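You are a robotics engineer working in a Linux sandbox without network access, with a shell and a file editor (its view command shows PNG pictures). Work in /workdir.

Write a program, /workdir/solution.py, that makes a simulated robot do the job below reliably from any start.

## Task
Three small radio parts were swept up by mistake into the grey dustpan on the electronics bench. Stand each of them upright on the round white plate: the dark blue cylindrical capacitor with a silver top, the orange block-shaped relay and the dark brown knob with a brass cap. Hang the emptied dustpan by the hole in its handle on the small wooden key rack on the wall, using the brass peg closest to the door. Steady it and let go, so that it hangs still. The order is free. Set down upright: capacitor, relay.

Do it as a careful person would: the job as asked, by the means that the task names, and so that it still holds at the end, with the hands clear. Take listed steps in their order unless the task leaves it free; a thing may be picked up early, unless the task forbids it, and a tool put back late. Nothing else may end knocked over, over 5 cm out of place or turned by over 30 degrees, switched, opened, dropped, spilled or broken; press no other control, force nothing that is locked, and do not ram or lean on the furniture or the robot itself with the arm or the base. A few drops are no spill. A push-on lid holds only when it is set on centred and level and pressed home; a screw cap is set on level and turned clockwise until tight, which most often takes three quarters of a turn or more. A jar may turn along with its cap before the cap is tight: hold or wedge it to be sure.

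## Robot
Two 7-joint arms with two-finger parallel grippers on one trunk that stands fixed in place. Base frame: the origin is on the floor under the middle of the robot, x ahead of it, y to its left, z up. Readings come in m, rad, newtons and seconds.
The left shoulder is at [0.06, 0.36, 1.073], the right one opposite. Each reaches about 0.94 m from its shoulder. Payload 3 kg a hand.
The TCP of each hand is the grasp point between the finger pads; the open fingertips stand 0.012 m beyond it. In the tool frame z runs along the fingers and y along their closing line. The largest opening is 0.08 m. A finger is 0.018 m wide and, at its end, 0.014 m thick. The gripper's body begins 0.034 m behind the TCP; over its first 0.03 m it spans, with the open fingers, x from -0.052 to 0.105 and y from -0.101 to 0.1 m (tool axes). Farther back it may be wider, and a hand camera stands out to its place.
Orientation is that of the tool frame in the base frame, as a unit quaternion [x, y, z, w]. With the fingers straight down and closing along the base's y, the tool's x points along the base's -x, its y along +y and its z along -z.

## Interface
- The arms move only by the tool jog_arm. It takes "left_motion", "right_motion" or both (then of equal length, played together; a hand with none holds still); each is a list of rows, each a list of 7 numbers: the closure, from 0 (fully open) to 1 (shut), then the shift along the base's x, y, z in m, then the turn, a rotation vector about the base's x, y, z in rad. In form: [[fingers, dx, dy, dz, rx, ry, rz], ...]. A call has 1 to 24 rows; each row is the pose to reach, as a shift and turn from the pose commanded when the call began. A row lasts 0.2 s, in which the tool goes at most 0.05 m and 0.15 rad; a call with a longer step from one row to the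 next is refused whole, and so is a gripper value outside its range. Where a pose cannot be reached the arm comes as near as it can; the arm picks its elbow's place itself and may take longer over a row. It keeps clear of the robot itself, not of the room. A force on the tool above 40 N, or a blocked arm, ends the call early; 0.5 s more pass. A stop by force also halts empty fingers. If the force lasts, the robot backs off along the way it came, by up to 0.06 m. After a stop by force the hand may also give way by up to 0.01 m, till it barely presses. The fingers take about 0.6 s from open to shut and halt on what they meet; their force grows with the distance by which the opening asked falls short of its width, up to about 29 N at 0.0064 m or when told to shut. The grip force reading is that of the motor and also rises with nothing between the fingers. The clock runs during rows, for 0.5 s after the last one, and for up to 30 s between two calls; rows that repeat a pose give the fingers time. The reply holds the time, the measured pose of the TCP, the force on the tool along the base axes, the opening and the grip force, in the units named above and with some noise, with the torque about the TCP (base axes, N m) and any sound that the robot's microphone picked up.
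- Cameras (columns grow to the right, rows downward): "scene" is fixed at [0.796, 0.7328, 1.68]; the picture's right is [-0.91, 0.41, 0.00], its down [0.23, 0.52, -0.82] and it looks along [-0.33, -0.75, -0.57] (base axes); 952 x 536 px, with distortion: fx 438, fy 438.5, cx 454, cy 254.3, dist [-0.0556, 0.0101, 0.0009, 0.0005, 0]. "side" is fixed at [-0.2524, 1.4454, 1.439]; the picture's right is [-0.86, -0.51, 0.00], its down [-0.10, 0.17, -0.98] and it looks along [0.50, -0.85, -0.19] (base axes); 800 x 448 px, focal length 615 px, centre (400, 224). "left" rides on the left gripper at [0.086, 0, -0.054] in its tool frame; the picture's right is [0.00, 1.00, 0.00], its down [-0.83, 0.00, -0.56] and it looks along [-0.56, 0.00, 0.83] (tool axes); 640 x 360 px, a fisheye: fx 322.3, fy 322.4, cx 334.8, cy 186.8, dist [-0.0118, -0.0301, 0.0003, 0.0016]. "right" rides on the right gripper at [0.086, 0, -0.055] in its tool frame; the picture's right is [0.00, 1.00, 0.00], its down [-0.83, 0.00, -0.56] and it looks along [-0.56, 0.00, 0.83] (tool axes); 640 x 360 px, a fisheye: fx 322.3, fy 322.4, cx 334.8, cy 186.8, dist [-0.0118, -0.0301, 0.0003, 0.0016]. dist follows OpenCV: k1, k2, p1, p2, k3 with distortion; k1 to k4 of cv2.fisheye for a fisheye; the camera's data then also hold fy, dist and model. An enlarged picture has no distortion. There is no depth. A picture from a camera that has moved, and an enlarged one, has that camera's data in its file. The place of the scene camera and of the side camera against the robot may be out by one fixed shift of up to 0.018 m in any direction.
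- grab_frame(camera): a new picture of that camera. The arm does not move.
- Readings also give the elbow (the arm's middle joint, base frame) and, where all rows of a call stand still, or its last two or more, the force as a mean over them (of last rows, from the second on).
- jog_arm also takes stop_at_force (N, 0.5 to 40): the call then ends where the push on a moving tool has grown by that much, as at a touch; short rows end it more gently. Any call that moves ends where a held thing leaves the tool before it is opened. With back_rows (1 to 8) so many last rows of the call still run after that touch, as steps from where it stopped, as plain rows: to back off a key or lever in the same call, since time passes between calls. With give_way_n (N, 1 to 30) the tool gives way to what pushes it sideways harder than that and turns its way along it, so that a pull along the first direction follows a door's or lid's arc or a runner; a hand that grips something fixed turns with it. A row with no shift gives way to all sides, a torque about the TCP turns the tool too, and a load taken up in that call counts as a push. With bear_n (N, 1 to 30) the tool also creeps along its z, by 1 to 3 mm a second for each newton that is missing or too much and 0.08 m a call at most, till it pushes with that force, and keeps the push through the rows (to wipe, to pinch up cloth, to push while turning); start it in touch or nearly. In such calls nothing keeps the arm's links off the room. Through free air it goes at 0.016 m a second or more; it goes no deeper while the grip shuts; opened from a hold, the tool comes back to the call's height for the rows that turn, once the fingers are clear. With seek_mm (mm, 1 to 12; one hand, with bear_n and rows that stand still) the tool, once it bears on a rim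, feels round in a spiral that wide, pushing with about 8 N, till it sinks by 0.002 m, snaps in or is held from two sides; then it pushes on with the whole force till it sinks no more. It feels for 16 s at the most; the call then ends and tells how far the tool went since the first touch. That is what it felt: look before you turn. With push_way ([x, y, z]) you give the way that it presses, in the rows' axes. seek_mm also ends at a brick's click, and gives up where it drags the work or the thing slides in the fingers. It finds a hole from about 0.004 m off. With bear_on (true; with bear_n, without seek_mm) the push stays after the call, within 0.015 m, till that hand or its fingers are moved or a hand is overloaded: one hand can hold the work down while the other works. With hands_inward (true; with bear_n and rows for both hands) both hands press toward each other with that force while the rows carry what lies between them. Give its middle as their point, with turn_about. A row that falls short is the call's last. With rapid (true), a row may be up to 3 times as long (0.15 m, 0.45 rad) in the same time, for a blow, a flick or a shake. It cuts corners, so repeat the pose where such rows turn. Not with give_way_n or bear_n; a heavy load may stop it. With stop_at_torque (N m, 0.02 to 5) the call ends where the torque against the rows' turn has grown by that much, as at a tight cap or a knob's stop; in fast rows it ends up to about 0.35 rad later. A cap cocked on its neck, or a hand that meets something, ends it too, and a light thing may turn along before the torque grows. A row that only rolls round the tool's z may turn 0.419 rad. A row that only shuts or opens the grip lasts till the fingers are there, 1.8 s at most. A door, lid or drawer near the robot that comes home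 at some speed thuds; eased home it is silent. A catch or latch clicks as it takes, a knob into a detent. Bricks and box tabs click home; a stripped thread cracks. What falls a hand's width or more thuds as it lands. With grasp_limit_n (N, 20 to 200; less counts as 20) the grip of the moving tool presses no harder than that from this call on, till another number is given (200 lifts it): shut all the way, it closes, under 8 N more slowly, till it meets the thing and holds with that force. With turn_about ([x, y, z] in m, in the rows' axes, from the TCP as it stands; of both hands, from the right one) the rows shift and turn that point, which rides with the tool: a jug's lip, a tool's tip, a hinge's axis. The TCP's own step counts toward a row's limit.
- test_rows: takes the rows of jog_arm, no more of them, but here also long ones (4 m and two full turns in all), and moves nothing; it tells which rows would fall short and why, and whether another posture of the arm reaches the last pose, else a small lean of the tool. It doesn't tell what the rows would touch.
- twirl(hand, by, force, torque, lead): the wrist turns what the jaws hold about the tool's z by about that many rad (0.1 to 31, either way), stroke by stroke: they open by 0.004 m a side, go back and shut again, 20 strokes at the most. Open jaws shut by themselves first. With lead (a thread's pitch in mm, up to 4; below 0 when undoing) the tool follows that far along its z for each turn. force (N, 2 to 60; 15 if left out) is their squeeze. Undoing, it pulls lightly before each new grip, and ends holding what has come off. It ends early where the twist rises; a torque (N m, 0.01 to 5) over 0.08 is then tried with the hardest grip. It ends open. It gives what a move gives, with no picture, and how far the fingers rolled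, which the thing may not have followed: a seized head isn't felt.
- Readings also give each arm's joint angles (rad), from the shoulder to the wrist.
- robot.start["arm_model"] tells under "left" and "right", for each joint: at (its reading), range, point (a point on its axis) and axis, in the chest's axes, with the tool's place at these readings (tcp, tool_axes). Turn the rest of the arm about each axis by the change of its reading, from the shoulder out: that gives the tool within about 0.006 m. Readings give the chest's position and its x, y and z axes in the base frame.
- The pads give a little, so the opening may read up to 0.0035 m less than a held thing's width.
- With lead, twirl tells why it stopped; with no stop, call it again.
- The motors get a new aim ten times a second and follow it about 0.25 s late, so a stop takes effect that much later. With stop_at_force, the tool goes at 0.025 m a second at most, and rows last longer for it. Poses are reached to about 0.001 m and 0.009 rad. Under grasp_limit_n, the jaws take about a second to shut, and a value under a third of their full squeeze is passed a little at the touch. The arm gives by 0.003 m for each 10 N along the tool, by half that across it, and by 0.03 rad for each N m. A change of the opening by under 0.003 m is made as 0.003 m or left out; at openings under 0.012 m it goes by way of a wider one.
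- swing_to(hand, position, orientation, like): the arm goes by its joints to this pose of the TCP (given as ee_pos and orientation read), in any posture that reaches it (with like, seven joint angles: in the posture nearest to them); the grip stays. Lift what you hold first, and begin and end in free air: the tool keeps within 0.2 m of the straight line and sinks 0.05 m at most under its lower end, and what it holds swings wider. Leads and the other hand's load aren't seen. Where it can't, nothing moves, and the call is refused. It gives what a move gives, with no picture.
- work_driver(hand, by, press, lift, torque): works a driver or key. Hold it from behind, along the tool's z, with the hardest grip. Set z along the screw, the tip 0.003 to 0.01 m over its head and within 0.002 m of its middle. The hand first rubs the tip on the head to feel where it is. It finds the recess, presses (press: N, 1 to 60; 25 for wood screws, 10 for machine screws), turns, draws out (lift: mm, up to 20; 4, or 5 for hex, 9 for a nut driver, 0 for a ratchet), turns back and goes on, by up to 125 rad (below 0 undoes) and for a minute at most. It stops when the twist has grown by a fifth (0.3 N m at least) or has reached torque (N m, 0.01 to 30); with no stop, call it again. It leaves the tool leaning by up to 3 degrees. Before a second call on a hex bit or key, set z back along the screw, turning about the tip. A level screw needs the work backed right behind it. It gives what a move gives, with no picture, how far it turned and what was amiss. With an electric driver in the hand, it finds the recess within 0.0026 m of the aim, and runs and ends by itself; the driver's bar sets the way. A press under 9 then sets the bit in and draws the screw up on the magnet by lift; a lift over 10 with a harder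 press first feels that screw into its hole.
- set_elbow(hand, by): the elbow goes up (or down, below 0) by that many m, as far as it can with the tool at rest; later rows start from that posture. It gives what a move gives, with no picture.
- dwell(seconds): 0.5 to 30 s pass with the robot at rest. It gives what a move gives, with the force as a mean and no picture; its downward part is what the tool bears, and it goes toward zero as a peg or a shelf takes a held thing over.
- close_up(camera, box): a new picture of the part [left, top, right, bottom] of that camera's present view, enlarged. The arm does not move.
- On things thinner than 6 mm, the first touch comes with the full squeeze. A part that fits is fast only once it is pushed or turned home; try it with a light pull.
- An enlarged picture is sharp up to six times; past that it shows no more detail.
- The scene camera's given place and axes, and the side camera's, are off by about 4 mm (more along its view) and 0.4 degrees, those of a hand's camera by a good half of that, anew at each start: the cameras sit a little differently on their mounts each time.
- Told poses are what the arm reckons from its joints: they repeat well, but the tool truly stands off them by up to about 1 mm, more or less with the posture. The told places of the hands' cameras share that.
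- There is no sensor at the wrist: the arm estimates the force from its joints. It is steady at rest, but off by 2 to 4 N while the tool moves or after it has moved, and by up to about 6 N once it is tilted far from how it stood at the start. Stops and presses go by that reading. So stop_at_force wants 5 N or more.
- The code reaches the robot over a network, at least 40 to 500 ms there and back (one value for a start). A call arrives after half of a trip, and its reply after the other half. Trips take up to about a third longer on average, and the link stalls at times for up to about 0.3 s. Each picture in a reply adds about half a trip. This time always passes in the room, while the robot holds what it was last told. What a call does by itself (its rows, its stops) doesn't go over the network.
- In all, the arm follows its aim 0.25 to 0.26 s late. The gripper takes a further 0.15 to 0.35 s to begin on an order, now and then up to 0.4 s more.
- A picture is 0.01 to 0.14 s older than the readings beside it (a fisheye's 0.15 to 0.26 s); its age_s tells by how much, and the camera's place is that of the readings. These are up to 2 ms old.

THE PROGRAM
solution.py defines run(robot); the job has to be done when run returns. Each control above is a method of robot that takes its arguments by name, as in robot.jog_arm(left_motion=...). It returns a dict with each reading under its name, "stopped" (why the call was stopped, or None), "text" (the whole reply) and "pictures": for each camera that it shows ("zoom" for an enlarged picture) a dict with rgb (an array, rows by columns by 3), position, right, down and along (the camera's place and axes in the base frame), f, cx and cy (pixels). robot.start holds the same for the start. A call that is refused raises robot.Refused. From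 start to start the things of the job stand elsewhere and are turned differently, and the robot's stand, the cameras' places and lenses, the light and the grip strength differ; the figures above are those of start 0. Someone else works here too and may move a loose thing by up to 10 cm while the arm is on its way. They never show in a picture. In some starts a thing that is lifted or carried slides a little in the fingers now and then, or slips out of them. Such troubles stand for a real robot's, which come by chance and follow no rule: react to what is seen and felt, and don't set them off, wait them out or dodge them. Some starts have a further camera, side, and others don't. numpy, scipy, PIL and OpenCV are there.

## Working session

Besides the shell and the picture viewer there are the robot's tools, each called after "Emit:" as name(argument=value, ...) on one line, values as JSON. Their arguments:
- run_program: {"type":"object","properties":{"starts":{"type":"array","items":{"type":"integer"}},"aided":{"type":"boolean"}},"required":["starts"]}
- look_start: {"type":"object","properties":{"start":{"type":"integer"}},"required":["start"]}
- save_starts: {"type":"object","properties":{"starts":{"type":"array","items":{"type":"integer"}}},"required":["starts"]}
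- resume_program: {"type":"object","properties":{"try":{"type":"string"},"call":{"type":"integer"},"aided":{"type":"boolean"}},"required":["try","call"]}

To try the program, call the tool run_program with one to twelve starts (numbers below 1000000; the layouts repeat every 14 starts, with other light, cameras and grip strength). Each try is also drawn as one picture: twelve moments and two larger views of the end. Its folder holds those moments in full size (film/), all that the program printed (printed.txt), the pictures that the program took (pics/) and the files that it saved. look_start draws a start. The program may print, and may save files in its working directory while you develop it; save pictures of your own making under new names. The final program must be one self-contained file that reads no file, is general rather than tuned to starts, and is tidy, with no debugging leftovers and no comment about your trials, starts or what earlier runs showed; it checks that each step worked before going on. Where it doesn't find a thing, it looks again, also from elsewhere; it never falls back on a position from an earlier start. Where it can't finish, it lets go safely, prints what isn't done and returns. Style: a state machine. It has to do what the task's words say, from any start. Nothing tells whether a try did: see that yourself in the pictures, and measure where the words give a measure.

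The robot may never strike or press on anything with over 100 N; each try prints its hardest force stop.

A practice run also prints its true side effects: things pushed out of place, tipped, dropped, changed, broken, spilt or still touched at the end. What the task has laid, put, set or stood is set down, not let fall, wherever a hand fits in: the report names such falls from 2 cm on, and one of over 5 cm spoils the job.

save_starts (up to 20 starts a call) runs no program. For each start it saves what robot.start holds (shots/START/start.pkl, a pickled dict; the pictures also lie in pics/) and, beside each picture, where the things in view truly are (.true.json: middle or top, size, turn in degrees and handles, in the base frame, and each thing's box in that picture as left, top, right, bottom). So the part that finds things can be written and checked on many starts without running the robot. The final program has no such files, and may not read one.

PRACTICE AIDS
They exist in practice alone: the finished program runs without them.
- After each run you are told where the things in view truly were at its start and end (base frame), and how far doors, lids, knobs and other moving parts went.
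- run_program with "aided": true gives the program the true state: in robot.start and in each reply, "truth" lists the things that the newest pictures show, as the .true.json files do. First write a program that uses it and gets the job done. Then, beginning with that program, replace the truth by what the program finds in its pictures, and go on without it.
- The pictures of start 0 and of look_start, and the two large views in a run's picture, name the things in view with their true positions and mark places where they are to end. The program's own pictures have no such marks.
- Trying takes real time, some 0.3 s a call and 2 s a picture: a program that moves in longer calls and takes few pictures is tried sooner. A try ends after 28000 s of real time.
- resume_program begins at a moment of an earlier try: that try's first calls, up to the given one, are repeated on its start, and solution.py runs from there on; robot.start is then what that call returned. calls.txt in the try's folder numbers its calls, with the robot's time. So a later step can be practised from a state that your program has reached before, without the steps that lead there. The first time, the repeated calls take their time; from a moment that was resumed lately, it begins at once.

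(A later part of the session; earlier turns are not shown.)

```bash
cd /workdir && wc -l src/* && cat src/80_job.py
```

```text
   90 src/10_geom.py
  103 src/20_shapes.py
   83 src/30_arm.py
  177 src/50_vision.py
   85 src/60_find.py
   53 src/62_rack.py
   99 src/65_parts.py
  236 src/70_rig.py
  547 src/80_job.py
 1473 total


# ---------------------------------------------------------------- the job

class Job:
    """The state machine. Each state is a method that returns the next state, or None at the end."""

    PARTS = (RELAY, KNOB, CAPACITOR)
    LIFT, HOVER = 0.062, 0.04
    GRIP_HEIGHT = 0.0175
    # Overviews of the bench: the point looked at (bench frame), distance, yaw and lean.
    OVERVIEWS = [((0.15, -0.27), 0.4, 0, 20), ((0.16, -0.26), 0.4, -80, 15), ((0.3, -0.17), 0.35, -50, 15),
                 ((0.12, -0.5), 0.3, -40, 0), ((0.1, -0.12), 0.35, -120, 15)]

    # Looks at the wall: the place along it and the height (bench frame), and the distance.
    WALL_VIEWS = [(-0.12, 1.3, 0.3), (-0.15, 1.45, 0.4), (0.05, 1.45, 0.35), (-0.3, 1.25, 0.35)]

    def __init__(self, robot):
        self.rig = Rig(robot)
        self.hand = self.bench_hand = self.wall_hand = self.rig.left
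        self.bench = self.pan = self.plate = self.peg = None
        self.part = self.taken_at = self.grip = self.set_downs = self.landing = None
        self.pan_grip = self.pan_lift = None
        self.poses, self.stood, self.decoys = {}, set(), []
        self.hung = False
        self.tries = Counter()

    def run(self):
        state = self.find_bench
        while state:
            log('STATE', state.__name__, self.part and self.part.name, self.rig.reading['time_s'], round(time.process_time()))  #DBG
            try:
                state = state()
            except (Trouble, self.rig.robot.Refused) as trouble:
                print(f"{state.__name__}: {trouble}")
                log('TROUBLE', trouble)  #DBG
                if state == self.give_up:
                    break
                state = self.back_off if self.may_try("recovery", 20) else self.give_up
        undone = [f"the {part.name} doesn't stand on the plate" for part in self.PARTS if part not in self.stood]
        undone += [] if self.hung else ["the dustpan doesn't hang on its peg"]
        print("Not done: " + "; ".join(undone) if undone else "Done.")

    def may_try(self, what, times):
        self.tries[what] += 1
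        return self.tries[what] <= times

    # ---- what is known of the bench

    def down(self, yaw, lean=0.0):
        return self.bench.R @ fingers_down(yaw, lean)

    def note(self, part, pose):
        self.poses[part] = pose
        self.rig.obstacles[part] = placed(pose, part.box)

    def forget(self, part):
        self.poses.pop(part, None)
        self.rig.obstacles.pop(part, None)
        self.stood.discard(part)

    def from_plate(self, point):
        return np.linalg.norm((point - self.plate.p)[..., :2], axis=-1)

    def in_pan(self, point):
        x, y, _ = np.moveaxis(self.pan.local(point), -1, 0)
        return within(x, y, 0, PAN_LENGTH - 0.01, -PAN_HALF, PAN_HALF) & (not self.hung)

    def floor(self, point):
        """The height of whatever a part at that point rests on."""
        if self.from_plate(point) < PLATE_RADIUS:
            return np.interp(self.from_plate(point), (WELL_RADIUS, PLATE_RADIUS), (PLATE_WELL_Z, PLATE_RIM_Z))
        return BENCH_Z + PAN_FLOOR * self.in_pan(point)

    def likely(self, part, points):
        """How likely a part is at these points: most in the pan or on the plate, less on the bench."""
        x, y, _ = np.moveaxis(self.bench.local(points), -1, 0)
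        weights = 0.4 * (within(x, y, 0, 0.24, -0.59, 0) | within(x, y, 0, 0.48, -0.33, 0))
        weights[(self.from_plate(points) < PLATE_RADIUS - 0.01) | self.in_pan(points)] = 1
        for kind, place in self.decoys:
            if kind is part:
                weights[np.linalg.norm((points - place)[..., :2], axis=-1) < 0.02] = 0
        return weights

    def look_over_bench(self, parts):
        """Find the plate, the pan and the parts, from as many overviews as it takes."""
        views, places, plate_support, pan_support = [], None, 0, float(self.hung)
        for point, distance, yaw, lean in self.OVERVIEWS:
            point = self.bench((*point, BENCH_Z))
            way = self.hand.way_to([[self.hand.aimed(point, distance - nearer, self.down(yaw + swing, lean))]
                                    for nearer, swing in product((0, 0.06), (0, 20, -20))], detours=10)
            if not way:
                continue
            self.hand.move(*way.path)
            views.append(self.hand.look())
            plate, support = find_plate(views[-1], self.bench)
            if support > max(plate_support, 0.55):
                self.plate, plate_support = plate, support
                self.rig.obstacles["plate"] = placed(plate, PLATE_BOXES)
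            pan, support = find_pan(views[-1], self.bench)
            if support > max(pan_support, 0.5):
                self.pan, pan_support = pan, support
                self.rig.obstacles["pan"] = placed(pan, PAN_BOXES)
            log('   plate, pan', round(plate_support, 2), round(support, 2))  #DBG
            if plate_support and pan_support and len(views) > 1:
                frame = self.bench * Pose((0.2, -0.3, BENCH_Z + 0.015))
                places = {part: spot_part(part, views, frame, 0.36, partial(self.likely, part)) for part in parts}
                if all(place is not None for place in places.values()):
                    break
        if places is None:
            raise Trouble("the plate or the dustpan isn't to be seen")
        for part, place in places.items():
            if place is None or part not in self.poses or np.linalg.norm((place - self.poses[part].p)[:2]) > 0.012:
                self.forget(part)
                if place is not None:
                    self.note(part, Pose(place))
        check(self)  #DBG

    def use(self, hand):
        """Go on with this hand, open, and park the other out of its way."""
        places = [(0.3, -0.3), (0.22, -0.3), (0.25, -0.2)] if hand is self.rig.left else [(0.3, 0.5), (0.3, 0.3)]
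        hand.other.travel([[Pose((*place, 1.42), fingers_down(0))] for place in places], room=0.025)
        hand.other.untwist()
        hand.fingers(Hand.OPENING)
        self.hand = hand

    # ---- states: looking

    def find_bench(self):
        hands = (self.rig.left, self.rig.right)
        views = [hand.view(self.rig.robot.start["pictures"][hand.name]) for hand in hands]
        self.bench, support = find_bench(views)
        for yaw in (25, -50, 25):
            if support > 0.7:
                break
            for hand in hands:
                hand.move(Pose(hand.pose.p + 0.015 * Z, turn(Z, yaw) @ hand.pose.R @ turn(Y, 6)), pace=0.5)
            self.bench, support = find_bench([hand.look() for hand in hands])
        log('   bench', round(support, 2))  #DBG
        if support <= 0.7:
            return None
        self.rig.obstacles["furniture"] = placed(self.bench, FURNITURE)
        self.bench_hand, self.wall_hand = (
            min(hands, key=lambda hand: np.linalg.norm(hand.arm.points[1] - place))
            for place in self.bench([(0.15, -0.3, BENCH_Z), (0, WALL_Y, BENCH_Z)]))
        return self.survey

    def survey(self):
        """Look over the bench and choose what to do next."""
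        self.use(self.bench_hand)
        self.look_over_bench(self.PARTS)
        self.hand.untwist()
        if self.next_part():
            return self.inspect
        if len(self.poses) < len(self.PARTS) and self.may_try("search", 2):
            self.decoys.clear()
            return self.survey
        if self.hung or any(self.in_pan(pose.p) for pose in self.poses.values()):
            return None
        return self.pick_pan if self.peg else self.find_peg

    def next_part(self):
        """Choose the next part to see to, if there is one."""
        self.part = next((part for part in self.PARTS if part in self.poses and part not in self.stood
                          and self.tries[part] < 10), None)
        return self.part

    def inspect(self):
        """Look closely at the part, from more sides if need be, until it's clear how it rests."""
        hand, part = self.hand, self.part
        place, views, looked = self.poses[part].p, [], []
        yaws = [-20, -50, 10, -80, 40, -110, 70] if self.from_plate(place) < PLATE_RADIUS else [-80, -110, -50]
        yaws += [-140, -170, 100, 70, 40, 10, -20]
        while len(looked) < 4:
            yaws.sort(key=lambda yaw: -min([90] + [abs((yaw - before + 180) % 360 - 180) for before in looked]))
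            choices = [(yaw, far, lean) for yaw in yaws for far, lean in ((0.18, 0), (0.15, 0), (0.2, -20))]
            chosen = hand.travel([[hand.aimed(place, far, self.down(yaw, lean))] for yaw, far, lean in choices])
            looked.append(choices[chosen][0])
            views.append(hand.zoom(place, 0.055))
            spot = spot_part(part, views, Pose(place), 0.06)
            if spot is None:
                support = 0
                break
            pose, support, lead = read_part(part, views, spot, self.floor(spot))
            log('   read', part.name, looked, pose.p, round(tilt(pose.R[:, 2])), round(support, 2), round(lead, 2))  #DBG
            place = pose.p
            if support > 0.55 and lead > 0.2:
                break
        if support < 0.45:
            self.decoys.append((part, place))
            self.forget(part)
            raise Trouble(f"the {part.name} isn't where it seemed to be")
        self.note(part, pose)
        check(self)  #DBG
        if tilt(pose.R[:, 2]) < 15 and self.from_plate(pose.p) < WELL_RADIUS - 0.012:
            self.stood.add(part)
            return self.inspect if self.next_part() else self.survey
        return self.pick

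    # ---- planning for a part

    def grips(self, pose, leans, cramped=False):
        """Free grips on the part at that pose, the easiest first.

        A cramped grip takes the part higher up or with the edge of the pads, and slides in from the side."""
        part, up = self.part, pose.R[:, 2]
        if part is not RELAY and abs(up[2]) > 0.9:
            yaws = heading((self.pan if self.in_pan(pose.p) else self.bench).R[:, 0]) + np.arange(0, 360, 22.5)
        else:
            yaws = heading(up if abs(up[2]) < 0.7 else pose.R[:, 0]) + np.arange(0, 360, 90)
        point = pose.p + 0.004 * up
        point[2] = max(self.floor(pose.p) + self.GRIP_HEIGHT, pose.p[2] + 0.004)
        high = np.clip(pose(part.points)[:, 2].max() + 0.005 - point[2], 0, 0.007)
        offsets = list(product((0, 0.005, -0.005, 0.009, -0.009), (0, high)))[1:] if cramped else [(0, 0)]
        grips = []
        for yaw, lean, (aside, rise) in product(yaws, leans, offsets):
            if abs(aside) > 0.005 and aside * lean <= 0:
                continue
            outward = np.sign(aside) * turn(Z, yaw)[:, 0]
            tool = Pose(point + abs(aside) * outward + rise * Z, fingers_down(yaw, lean))
            near = tool.shifted(0.018 * outward + 0.004 * Z)
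            path = [near.at_height(tool.p[2] + self.LIFT), *([near] if aside else []), tool]
            held = tool.inverse() * pose
            for opening in np.ptp(held(part.points)[:, 1]) + np.array([0.016, 0.007]):
                gap = self.hand.gap(tool, opening, part)
                for height in (0.01, 0.025) if gap > 0.001 else ():
                    gap = min(gap, self.hand.gap(near.shifted(height * Z), opening, part, placed(held, part.box)))
                if gap > 0.001:
                    grips.append(Grip(tool, path, opening, gap, lean))
        return sorted(grips, key=lambda grip: self.awkwardness(grip.pose) + 2 * abs(grip.lean) - 3e3 * grip.opening
                      + 1e4 * np.linalg.norm(grip.pose.p - point) - 2e4 * min(grip.gap, 0.004))

    def awkwardness(self, tool):
        """How far (degrees) a tool pose is turned from the easiest one for work on the bench."""
        return np.degrees(np.linalg.norm(rotvec(tool.R @ self.down(-30).T)))

    def landings(self, pose, grip, spots, lean):
        """Free tool poses with that lean which set the part, taken by the grip, down on a spot."""
        held = grip.pose.inverse() * pose
        for yaws in ((0, -30, 30, -60), (60, -90, -120, 90, -150)):
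            for spot, yaw in product(spots, yaws):
                R = self.down(yaw, lean)
                lowest = (held(self.part.points) @ R[2]).min()
                tool = Pose(spot - R @ held.p, R).at_height(self.floor(spot) - lowest)
                if all(self.hand.gap(tool.shifted(rise * Z), grip.opening + 0.006, self.part) > 0.0015
                       for rise in (0.002, 0.03)):
                    yield tool

    def in_reach(self, posture, landings):
        """The first few of the landings that the arm can get to from that posture."""
        return list(islice((tool for tool in landings if self.hand.trace(
            posture, [tool.shifted(self.HOVER * Z), tool], 0.01, links_only=True) is not None), 8))

    def roomy(self, spots, room):
        others = [pose.p for part, pose in self.poses.items() if part is not self.part]
        return [spot for spot in spots if all(np.linalg.norm((spot - other)[:2]) > room for other in others)]

    def plate_spots(self):
        """Places on the plate; first those that leave the most room, also for the parts still to come."""
        spots = Pose(self.plate.p, self.bench.R @ turn(Z, 90))(np.vstack([circle(0.04), (0, 0, 0)]))
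        easy = [spot for spot in spots
                if any(self.hand.fits(Pose(spot + self.HOVER * Z, self.down(yaw))) for yaw in (0, -60))]
        taken = [pose.p for part, pose in self.poses.items()
                 if part is not self.part and self.from_plate(pose.p) < PLATE_RADIUS]

        def room(spot):
            return max((pdist(np.array([spot, *taken, *later])[:, :2]).min()
                        for later in combinations(easy, len(self.PARTS) - 1 - len(taken))), default=0)

        return sorted(self.roomy(spots, 0.034), key=lambda spot: -min(room(spot), 0.062))

    def spare_spots(self):
        """Level places, besides the plate, with room round them."""
        spots = self.bench([(x, y, BENCH_Z) for x in (0.15, 0.25, 0.36) for y in (-0.2, -0.12)])
        if not self.hung:
            spots = [*self.pan([(0.125, y, 0) for y in (0.015, -0.015, 0.045, -0.045)]),
                     *(spot for spot in spots if ball_gap(np.array([[*spot, 0.03]]), self.rig.obstacles["pan"]) > 0)]
        return [spot for spot in self.roomy(spots, 0.045) if self.from_plate(spot) > PLATE_RADIUS + 0.03]

    def plans(self, pose):
        """Pairs of a grip and the landings that go with it, the most useful first.

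        An upright part goes to the plate. Any other is turned up by leaning the hand one way to take
        it and the other way to set it down; failing that it is shifted to where there is more room."""
        lying, plate, spare = tilt(pose.R[:, 2]), self.plate_spots(), self.spare_spots()
        for first, second in ((-28, 46), (46, -28), (-20, 46), (-28, 38), (38, -28), (46, -20)) if lying > 55 else ():
            for grip in self.grips(pose, [first]):
                if tilt(fingers_down(0, second) @ grip.pose.R.T @ pose.R[:, 2]) < lying - 55:
                    yield grip, self.landings(pose, grip, spare + plate[:3], second)
        spots = plate if lying < 25 else spare
        for cramped in (False, True):
            for grip in self.grips(pose, (0, 20, -20), cramped)[:40]:
                landings = self.landings(pose, grip, spots, grip.lean)
                yield grip, landings if lying < 25 else self.rig.random.permutation(list(landings))

    # ---- states: the parts

    def pick(self):
        hand, part, pose = self.hand, self.part, self.poses[self.part]
        self.tries[part] += 1
        hand.untwist()
        for grip, landings in self.plans(pose):
            way = hand.way_to([grip.path])
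            landings = way and self.in_reach(way.posture, landings)
            if landings:
                break
        else:
            raise Trouble(f"there is no way to take the {part.name}")
        log('   grip', round(heading(self.bench.R.T @ grip.pose.R[:, 1]) - 90), grip[2:], len(grip.path), len(landings))  #DBG
        hand.move(*way.path)
        hand.fingers(grip.opening)
        _, support = fit([hand.zoom(pose.p, 0.045)], tone, silhouette(part.solids, 0.0015), pose, SLIDE, (0.003, 0.003), 0.25)
        log('   still there', round(support, 2))  #DBG
        if support < 0.4:
            self.forget(part)
            return self.survey
        if any(hand.creep(tool.p - hand.pose.p, 0.005, 9) for tool in grip.path[1:]):
            raise Trouble(f"the fingers met something beside the {part.name}")
        hand.fingers(0)
        log('   width', hand.width)  #DBG
        if not 0.011 < hand.width < 0.033:
            hand.fingers(grip.opening)
            raise Trouble(f"the fingers missed the {part.name}")
        self.grip, self.taken_at, self.set_downs = grip, pose, landings
        self.forget(part)
        hand.load = placed(grip.pose.inverse() * pose, part.box)
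        hand.move(*grip.path[-2::-1], pace=0.4)
        return self.carry

    def carry(self):
        """Bring the part over its landing and see that the plate or pan is still there."""
        hand = self.hand
        self.landing = self.set_downs[hand.travel([[tool.shifted(self.HOVER * Z), tool] for tool in self.set_downs],
                                                  room=0.008, pace=0.7)]
        if self.from_plate(self.landing.p) < PLATE_RADIUS:
            plate, support = find_plate(hand.look(), self.bench)
            log('   plate again', (plate.p - self.plate.p) * 1e3, round(support, 2))  #DBG
            if support < 0.3 or self.from_plate(plate.p) > 0.008:
                self.look_over_bench([part for part in self.PARTS if part is not self.part])
                landings = self.landings(self.taken_at, self.grip, self.plate_spots(), self.grip.lean)
                self.set_downs = list(islice(landings, 40))
                if self.may_try("plate", 3):
                    return self.carry
        return self.set_down

    def set_down(self):
        hand = self.hand
        if not hand.holding:
            raise Trouble(f"the {self.part.name} slipped out")
        hand.move(self.landing.shifted(0.022 * Z), pace=0.5)
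        touched = hand.creep(-0.016 * Z, 0.003, 6) or hand.creep(-0.02 * Z, 0.001, 5)
        if touched and hand.pose.p[2] > self.landing.p[2] + 0.003:
            touched = hand.creep((self.landing.p[2] - 0.012 - hand.pose.p[2]) * Z, 0.001, 5)
        log('   touch', (hand.pose.p - self.landing.p) * 1e3, hand.reading('wrist_force'), touched)  #DBG
        if not touched:
            raise Trouble(f"the {self.part.name} met no ground")
        self.note(self.part, self.landing * self.grip.pose.inverse() * self.taken_at)
        hand.fingers(self.grip.opening)
        hand.load = NO_BOXES
        hand.move(self.landing.shifted(self.HOVER * Z), pace=0.5)
        hand.fingers(Hand.OPENING)
        return self.inspect

    # ---- planning for the pan

    def at_peg(self, offset):
        """The tool's pose that holds the pan as it will hang, its hole that far from the peg's tip."""
        return self.peg * Pose(offset, turn(Z, -90)) * Pose(-HOLE) * self.pan_grip

    def pan_lifts(self):
        """Pairs of a grip on the handle and a path that takes it and tips the pan up about its lip.

        Tipped up, the pan's weight twists it less in the fingers."""
        for lean, slope, draw in product((12, 0, -12), (30, 20, 10), (0.04, 0.08, 0.12)):
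            grip = handle_grip(lean)
            pans = [self.pan * Pose((PAN_LENGTH - part * draw, 0, part * 0.004), turn(Y, part * slope))
                    * Pose(-PAN_LENGTH * X) for part in np.linspace(0, 1, 4)]
            yield grip, [pan * grip for pan in (self.pan.shifted(0.07 * Z), *pans, pans[-1].shifted(0.04 * Z))]

    def measure_pan(self):
        """See how the pan sits in the fingers. Returns the view."""
        hand = self.hand
        view = hand.look()
        pan, support = refit_held_pan(view, hand.pose, hand.pose * self.pan_grip.inverse())
        log('   held', np.degrees(rotvec(self.pan_grip.R @ hand.pose.R.T @ pan.R)), pan.local(hand.pose.p) * 1e3, round(support, 2))  #DBG
        if not hand.holding or support < 0.5:
            raise Trouble("the dustpan isn't to be seen in the fingers")
        self.pan_grip = pan.inverse() * hand.pose
        hand.load = placed(self.pan_grip.inverse(), PAN_BOXES)
        return view

    # ---- states: the pan

    def find_peg(self):
        """Find the rack on the wall, then the tip of its peg by the door from two sides."""
        self.use(self.wall_hand)
        hand, facing = self.hand, self.down(90, 90)
        for x, height, distance in self.WALL_VIEWS:
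            point = self.bench((x, WALL_Y, height))
            way = hand.way_to([[hand.aimed(point, distance, facing @ turn(Y, nod))] for nod in (0, -20)], 0.025, 40)
            if way:
                hand.move(*way.path)
                view = hand.look()
                rack, support = find_rack(view, self.bench)
                log('   rack', self.bench.local(rack.p), round(support, 2))  #DBG
                if support > 0.6:
                    break
        else:
            raise Trouble("the key rack isn't to be seen")
        self.rig.obstacles["rack"] = placed(rack, RACK_WITH_PEGS)
        peg, views = peg_by_door(view, rack), []
        for offset in ((0, 0.06, 0.12), (0, 0, 0.105)):
            hand.travel([[Pose(peg(offset) - facing @ hand.finder.eye.p, facing)]])
            views.append(hand.zoom(peg.p, 0.025))
        peg, support = refit_peg(views, peg, 0.009)
        log('   peg', peg_error(peg), round(support, 2))  #DBG
        if support < 0.65:
            raise Trouble("the peg isn't to be seen")
        self.peg = peg
        return self.pick_pan

    def pick_pan(self):
        self.use(self.wall_hand)
        hand = self.hand
        hand.travel([[self.pan.shifted(0.07 * Z) * handle_grip(lean)] for lean in (0, -12)], room=0.02)
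        lift = hand.travel([path for _, path in self.pan_lifts()])
        pan, support = fit([hand.look()], tone, pan_from_behind, self.pan, SLIDE_AND_TURN,
                           (0.01, 0.006, 0.004, 0.003), 0.25)
        log('   lift', lift, 'pan again', pan.step_to(self.pan) * 1e3, round(support, 2))  #DBG
        if support < 0.5:
            raise Trouble("the dustpan isn't where it was")
        self.pan = pan
        self.pan_grip, self.pan_lift = list(self.pan_lifts())[lift]
        hand.fingers(0.055)
        if hand.creep(self.pan_lift[1].p - hand.pose.p, 0.005, 9):
            raise Trouble("the fingers met something beside the handle")
        hand.move(self.pan_lift[1])
        hand.fingers(0)
        log('   width', hand.width, hand.reading('grasp_force'))  #DBG
        if not 0.017 < hand.width < 0.028:
            hand.fingers(0.055)
            raise Trouble("the fingers missed the handle")
        del self.rig.obstacles["pan"]
        hand.load = placed(self.pan_grip.inverse(), PAN_BOXES)
        hand.move(*self.pan_lift[2:], pace=0.4)
        return self.carry_pan

    def carry_pan(self):
        """Turn the pan to face the wall, well out from it, then bring it up beside the peg."""
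        hand = self.hand
        self.measure_pan()
        beside = self.at_peg((0.025, 0, 0.045))
        hand.travel([[beside.shifted(out * self.bench.R[:, 1]), beside] for out in (0.28, 0.2)], room=0.015, pace=0.6)
        hand.travel([[beside]], pace=0.6)
        return self.aim

    def aim(self):
        """Find the peg's tip again: past the handle, then through its hole."""
        hand = self.hand
        self.measure_pan()
        eye = self.peg.local(self.at_peg((0, 0, 0))(hand.finder.eye.p))
        for offset in ((0.03, 0, 0.03), 0.022 * eye / eye[2]):
            hand.move(self.at_peg(offset), pace=0.3)
            peg, support = refit_peg([hand.zoom(self.peg.p, 0.012)], self.peg, 0.003)
            log('   peg', peg_error(peg), round(support, 2))  #DBG
            if support > 0.7:
                self.peg = peg
        return self.thread

    def thread(self):
        """Push the hole over the peg, and see and feel that it is on."""
        hand = self.hand
        self.measure_pan()
        hand.move(self.at_peg((0, 0, 0.018)), pace=0.2)
        hand.creep(self.at_peg((0, 0, -PEG_LENGTH / 2)).p - hand.pose.p, 0.002, 6)
        self.measure_pan()
        hole = self.peg.local((hand.pose * self.pan_grip.inverse())(HOLE))
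        log('   hole', hole * 1e3, hand.reading('wrist_force'))  #DBG
        if hole[2] > -0.015 or np.linalg.norm(hole[:2]) > HOLE_RADIUS:
            raise Trouble("the hole missed the peg")
        if not hand.creep(-0.01 * Z, 0.0005, 5):
            raise Trouble("the peg doesn't bear the dustpan")
        log('   hole', self.peg.local((hand.pose * self.pan_grip.inverse())(HOLE)) * 1e3, hand.reading('wrist_force'))  #DBG
        return self.let_go

    def let_go(self):
        """Open the fingers with the pan at rest, draw back and watch until it hangs still."""
        hand = self.hand
        self.rig.wait(0.5)
        hand.fingers(0.03)
        hand.load = NO_BOXES
        self.rig.wait(1)
        hand.fingers(Hand.OPENING)
        hand.move(hand.pose.shifted(0.11 * self.peg.R[:, 2]), pace=0.3)
        pan = self.at_peg((0, 0, -PEG_LENGTH / 2)) * self.pan_grip.inverse()
        for look in range(12):
            before = pan
            pan, support = fit([hand.look()], tone, pan_from_behind, pan, np.eye(6), (0.01, 0.006, 0.004, 0.003), 0.2)
            log('   hung', self.peg.local(pan(HOLE)) * 1e3, before.step_to(pan) * 1e3, round(support, 2))  #DBG
            if support < 0.4:
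                raise Trouble("the dustpan doesn't hang on the peg")
            if look and np.linalg.norm(pan.p - before.p) < 0.0015:
                break
            self.rig.wait(0.5)
        self.hung = True
        self.rig.obstacles["pan"] = placed(pan, PAN_BOXES)
        return self.survey

    # ---- states: trouble

    def at_wall(self):
        return self.peg and np.linalg.norm(self.hand.pose.p - self.peg.p) < 0.1

    def back_off(self):
        """Get clear of whatever is near, and go on according to what the hand holds."""
        hand = self.hand
        self.rig.wait(1)
        if not hand.holding:
            hand.load = NO_BOXES
        if self.at_wall():
            if not hand.holding:
                return self.let_go
            hand.creep(0.07 * self.peg.R[:, 2], 0.004, 12)
            return self.aim
        if hand.pose.p[2] < BENCH_Z + 0.085:
            hand.move(hand.pose.at_height(BENCH_Z + 0.09), pace=0.5)
        if not hand.holding:
            return self.survey
        return self.carry if self.part else self.carry_pan

    def give_up(self):
        """Put what the hand holds back where it was taken, and let go."""
        hand = self.hand
        if hand.holding:
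            if self.at_wall():
                hand.creep(0.07 * self.peg.R[:, 2], 0.004, 12)
            path = self.grip.path if self.part else self.pan_lift[:0:-1]
            hand.travel([path[:1]], pace=0.5)
            hand.move(*path[1:-1], path[-1].shifted(0.004 * Z), pace=0.3)
            hand.creep(-0.01 * Z, 0.001, 5)
            hand.fingers(hand.width + 0.01)
            hand.move(hand.pose.shifted(self.LIFT * Z), pace=0.5)
        return None


def run(robot):
    Job(robot).run()
```

```bash
cd /workdir && cat src/70_rig.py
```

```text
# ---------------------------------------------------------------- the robot

class Trouble(Exception):
    """A step didn't work; the state machine decides what follows."""


Way = namedtuple("Way", "option path posture")
Grip = namedtuple("Grip", "pose path opening gap lean")
NO_BOXES = np.zeros((0, 4, 3))


class Hand:
    """One arm with its gripper and camera. Its ways are checked against the rig's obstacles."""

    OPENING = 0.08

    def __init__(self, rig, name):
        self.rig, self.name = rig, name
        start = rig.robot.start
        self.arm = Arm(start["arm_model"][name], Pose(start["chest position"], np.array(start["chest axes"]).T))
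        self.closure = 0.0
        self.load = NO_BOXES
        self.cast, self.offset, self.offset_support = colour_cast(start["pictures"][name]), np.zeros(3), 0.6
        self.calibrate(start["pictures"][name])
        self.finder = self.view(start["pictures"][name])
        self.finder.eye = self.pose.inverse() * self.finder.eye

    def reading(self, what):
        return np.array(self.rig.reading[f"{self.name}_{what}"])

    @property
    def pose(self):
        return Pose(self.reading("ee_pos"), Rotation.from_quat(self.reading("orientation")).as_matrix())

    @property
    def joints(self):
        return self.reading("joint angles")

    @property
    def width(self):
        return float(self.reading("gripper_width"))

    @property
    def holding(self):
        return self.closure == 1 and self.width > 0.008

    @property
    def other(self):
        return self.rig.left if self is self.rig.right else self.rig.right

    def calibrate(self, picture):
        offset, support = mount_offset(View(picture), self.pose)
        log('calibrate', self.name, offset * 1e3, round(support, 2))  #DBG
        if support > self.offset_support:
            self.offset, self.offset_support = offset, support

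    def view(self, picture):
        view = View(picture, self.cast)
        view.eye = view.eye.shifted(self.pose.R @ self.offset)
        view.hide(placed(self.pose, finger_boxes(self.width)))
        keep(self, picture)  #DBG
        return view

    def look(self):
        picture = self.rig.robot.grab_frame(camera=self.name)["pictures"][self.name]
        if self.offset_support < 0.75 and self.closure == 0:
            self.calibrate(picture)
        return self.view(picture)

    def zoom(self, point, radius):
        """An enlarged view of what lies within the radius (m) of the point."""
        point, size = self.pose.local(point), np.array(self.finder.light.shape[::-1])
        half = np.clip(self.finder.focal[0] * radius / np.linalg.norm(point - self.finder.eye.p), 40, size[1] / 2 - 1)
        middle = np.clip(self.finder.pixels(point), half, size - half)
        box = [int(edge) for edge in (*(middle - half), *(middle + half))]
        return self.view(self.rig.robot.close_up(camera=self.name, box=box)["pictures"]["zoom"])

    def aimed(self, point, distance, orientation):
        """The tool's pose from which the camera looks straight at the point."""
        return Pose(point - orientation @ self.finder.eye(distance * Z), orientation)

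    def jog(self, steps, **options):
        rows = [[self.closure, *map(float, step)] for step in steps]
        self.rig.reading = self.rig.robot.jog_arm(**{self.name + "_motion": rows}, **options)
        return self.rig.reading["stopped"]

    def fingers(self, opening):
        closure = float(np.clip(1 - opening / self.OPENING, 0, 1))
        if closure != self.closure:
            self.closure = closure
            self.jog(np.zeros((5, 6)))

    def move(self, *goals, pace=1.0):
        """Go through the poses on straight lines, easing in and out."""
        path = [self.pose]
        for goal in goals:
            path += line(path[-1], goal, 0.0044 * pace, 0.013 * pace)
        for piece in np.array_split(np.arange(1, len(path)), (len(path) - 2) // 140 + 1):
            rows = int(np.ceil(len(piece) * np.pi / 20))
            eased = (1 - np.cos(np.arange(1, rows + 1) * np.pi / rows)) / 2
            start = piece[0] - 1
            steps = [path[start].step_to(path[start + round(part * len(piece))]) for part in eased]
            stopped = self.jog(steps + steps[-1:])
            if stopped:
                raise Trouble(f"the {self.name} hand was stopped: {stopped}")
        miss = self.pose.step_to(goals[-1])
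        if np.linalg.norm(miss[:3]) > 0.008 or np.linalg.norm(miss[3:]) > 0.08:
            raise Trouble(f"the {self.name} hand fell short of its goal")

    def creep(self, shift, row, force):
        """Go slowly along the shift until something pushes back. Returns why it stopped, or None."""
        rows = int(np.ceil(np.linalg.norm(shift) / row))
        for piece in np.array_split(np.arange(rows), (rows - 1) // 24 + 1):
            steps = np.outer(np.arange(1, len(piece) + 1) / rows, np.r_[shift, 0, 0, 0])
            stopped = self.jog(steps, stop_at_force=force)
            if stopped:
                return stopped
        return None

    def gap(self, pose, opening, ignore=None, load=NO_BOXES):
        """How far the hand at that pose stays from all obstacles but the one to ignore."""
        return box_gap(placed(pose, np.vstack([HAND_BOXES, finger_boxes(opening), load])), self.rig.boxes(ignore))

    def clearance(self, q, links_only=False):
        """How far the arm, with its hand and load, stays from the obstacles and the other arm."""
        other = self.other
        boxes = np.vstack([self.rig.boxes(), placed(other.pose, HAND_BOXES)])
        mine, theirs = self.arm.balls(q), other.arm.balls(other.joints)
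        apart = np.linalg.norm(mine[:, None, :3] - theirs[:, :3], axis=2) - mine[:, 3:] - theirs[:, 3]
        links = min(ball_gap(mine, boxes), apart.min() - 0.02)
        if links_only:
            return links
        hand = placed(self.arm.forward(q)[0], np.vstack([HAND_BOXES, finger_boxes(self.width), self.load]))
        return min(links, box_gap(hand, boxes), ball_gap(np.vstack([theirs, mine[:7]]), hand))

    def fits(self, pose, room=0.012):
        """Whether the arm has room at that pose, whatever the way there."""
        q = self.arm.solve(pose, self.joints, rounds=40)
        return q is not None and self.clearance(q) >= room

    def trace(self, q, poses, room, links_only=False):
        """The posture after straight lines through the poses; None if they leave less room than that."""
        postures, here = [], self.arm.forward(q)[0]
        for goal in poses:
            for pose in line(here, goal, 0.025, 0.12):
                q = self.arm.solve(pose, q)
                if q is None:
                    return None
                postures.append(q)
            here = goal
        free = all(self.clearance(posture, links_only) >= room for posture in postures[::-1])
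        return q if free and self.arm.slack(q) > 0.05 else None

    def detours(self, goal, count):
        """Poses that a way to the goal may go by: halfway but nearer the shoulder, then ever wilder ones."""
        start, random = self.pose, self.rig.random
        middle = start.stepped(start.step_to(goal) / 2)
        for pull in (0.07, 0.14):
            yield middle.shifted(pull * unit((self.arm.points[1] - middle.p) * (1, 1, 0)))
        for attempt in range(count):
            shift, turning = np.split(start.step_to(goal), 2)
            if attempt % 2 and abs(turning[2]) > max(1.6, 0.9 * np.linalg.norm(turning)):
                turning = (turning - 2 * np.pi * unit(turning)) / 2
            else:
                turning = turning * random.uniform(0, 1)
            shift = shift * random.uniform(0.2, 0.9) + random.normal(0, 0.04 + 0.1 * attempt / count, 3)
            yield start.stepped(np.r_[shift, turning])

    def ways(self, goal, room, detours):
        """Paths to the goal that leave that much room, each with the posture at its end."""
        start = self.pose
        top, most = max(start.p[2], goal.p[2]), start.stepped(0.7 * start.step_to(goal))
        arches = [[start.at_height(top + rise), end.at_height(top + rise)]
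                  for end, rise in ((most, 0), (goal, 0), (goal, 0.06))]
        for path in [[]] + arches:
            yield path + [goal], self.trace(self.joints, path + [goal], room)
        tree = [([start], self.joints)]
        for via in self.detours(goal, detours):
            nearest = sorted(tree[1:], key=lambda branch: np.linalg.norm(branch[0][-1].p - via.p))[:1]
            for path, q in tree[:1] + nearest:
                q = self.trace(q, [via], room)
                if q is not None:
                    tree.append((path + [via], q))
                    yield path[1:] + [via, goal], self.trace(q, [goal], room)
                    break

    def way_to(self, options, room=0.012, detours=4):
        """Each option is a list of poses. Returns a way to the first pose of the first option that
        can be reached and followed to its end, or None."""
        room = min(room, self.clearance(self.joints) - 0.002)
        for index, (goal, *further) in enumerate(options):
            if self.gap(goal, self.width, load=self.load) < room:
                continue
            for path, q in self.ways(goal, room, detours):
                if q is not None and self.trace(q, further, 0.008, links_only=True) is not None:
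                    log('   way', self.name, index, len(options), detours, len(path), round(room, 3), q)  #DBG
                    return Way(index, path, q)
        return None

    def travel(self, options, room=0.012, pace=1.0):
        """Take the way to one of the options and return that option's index."""
        way = self.way_to(options, room) or self.way_to(options, room * 0.6, 400 // max(len(options), 2))
        if not way:
            raise Trouble(f"the {self.name} hand has no free way")
        self.move(*way.path, pace=pace)
        return way.option

    def untwist(self):
        """Swing the elbow back if the upper arm has crept round in the course of many moves."""
        tool, twist, room = self.pose, self.joints[2], min(0.02, self.clearance(self.joints) - 0.002)
        if abs(twist) > 0.55:
            postures = takewhile(lambda q: abs(q[2]) > 0.15 and self.clearance(q) > room,
                                 self.arm.swivels(self.joints, -np.sign(twist)))
            for q in reversed(list(postures)[::-3]):
                self.rig.reading = self.rig.robot.swing_to(
                    hand=self.name, position=tool.p.tolist(), like=q.tolist(),
                    orientation=Rotation.from_matrix(tool.R).as_quat().tolist())
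                log('   untwist', q, self.joints)  #DBG


class Rig:
    """The robot with its newest reading, and the boxes that its arms keep clear of."""

    def __init__(self, robot):
        self.robot, self.reading = robot, robot.start
        self.random = np.random.default_rng(0)
        self.obstacles = {}
        self.left, self.right = Hand(self, "left"), Hand(self, "right")

    def boxes(self, ignore=None):
        return np.vstack([boxes for name, boxes in self.obstacles.items() if name != ignore])

    def wait(self, seconds):
        self.reading = self.robot.dwell(seconds=seconds)
```

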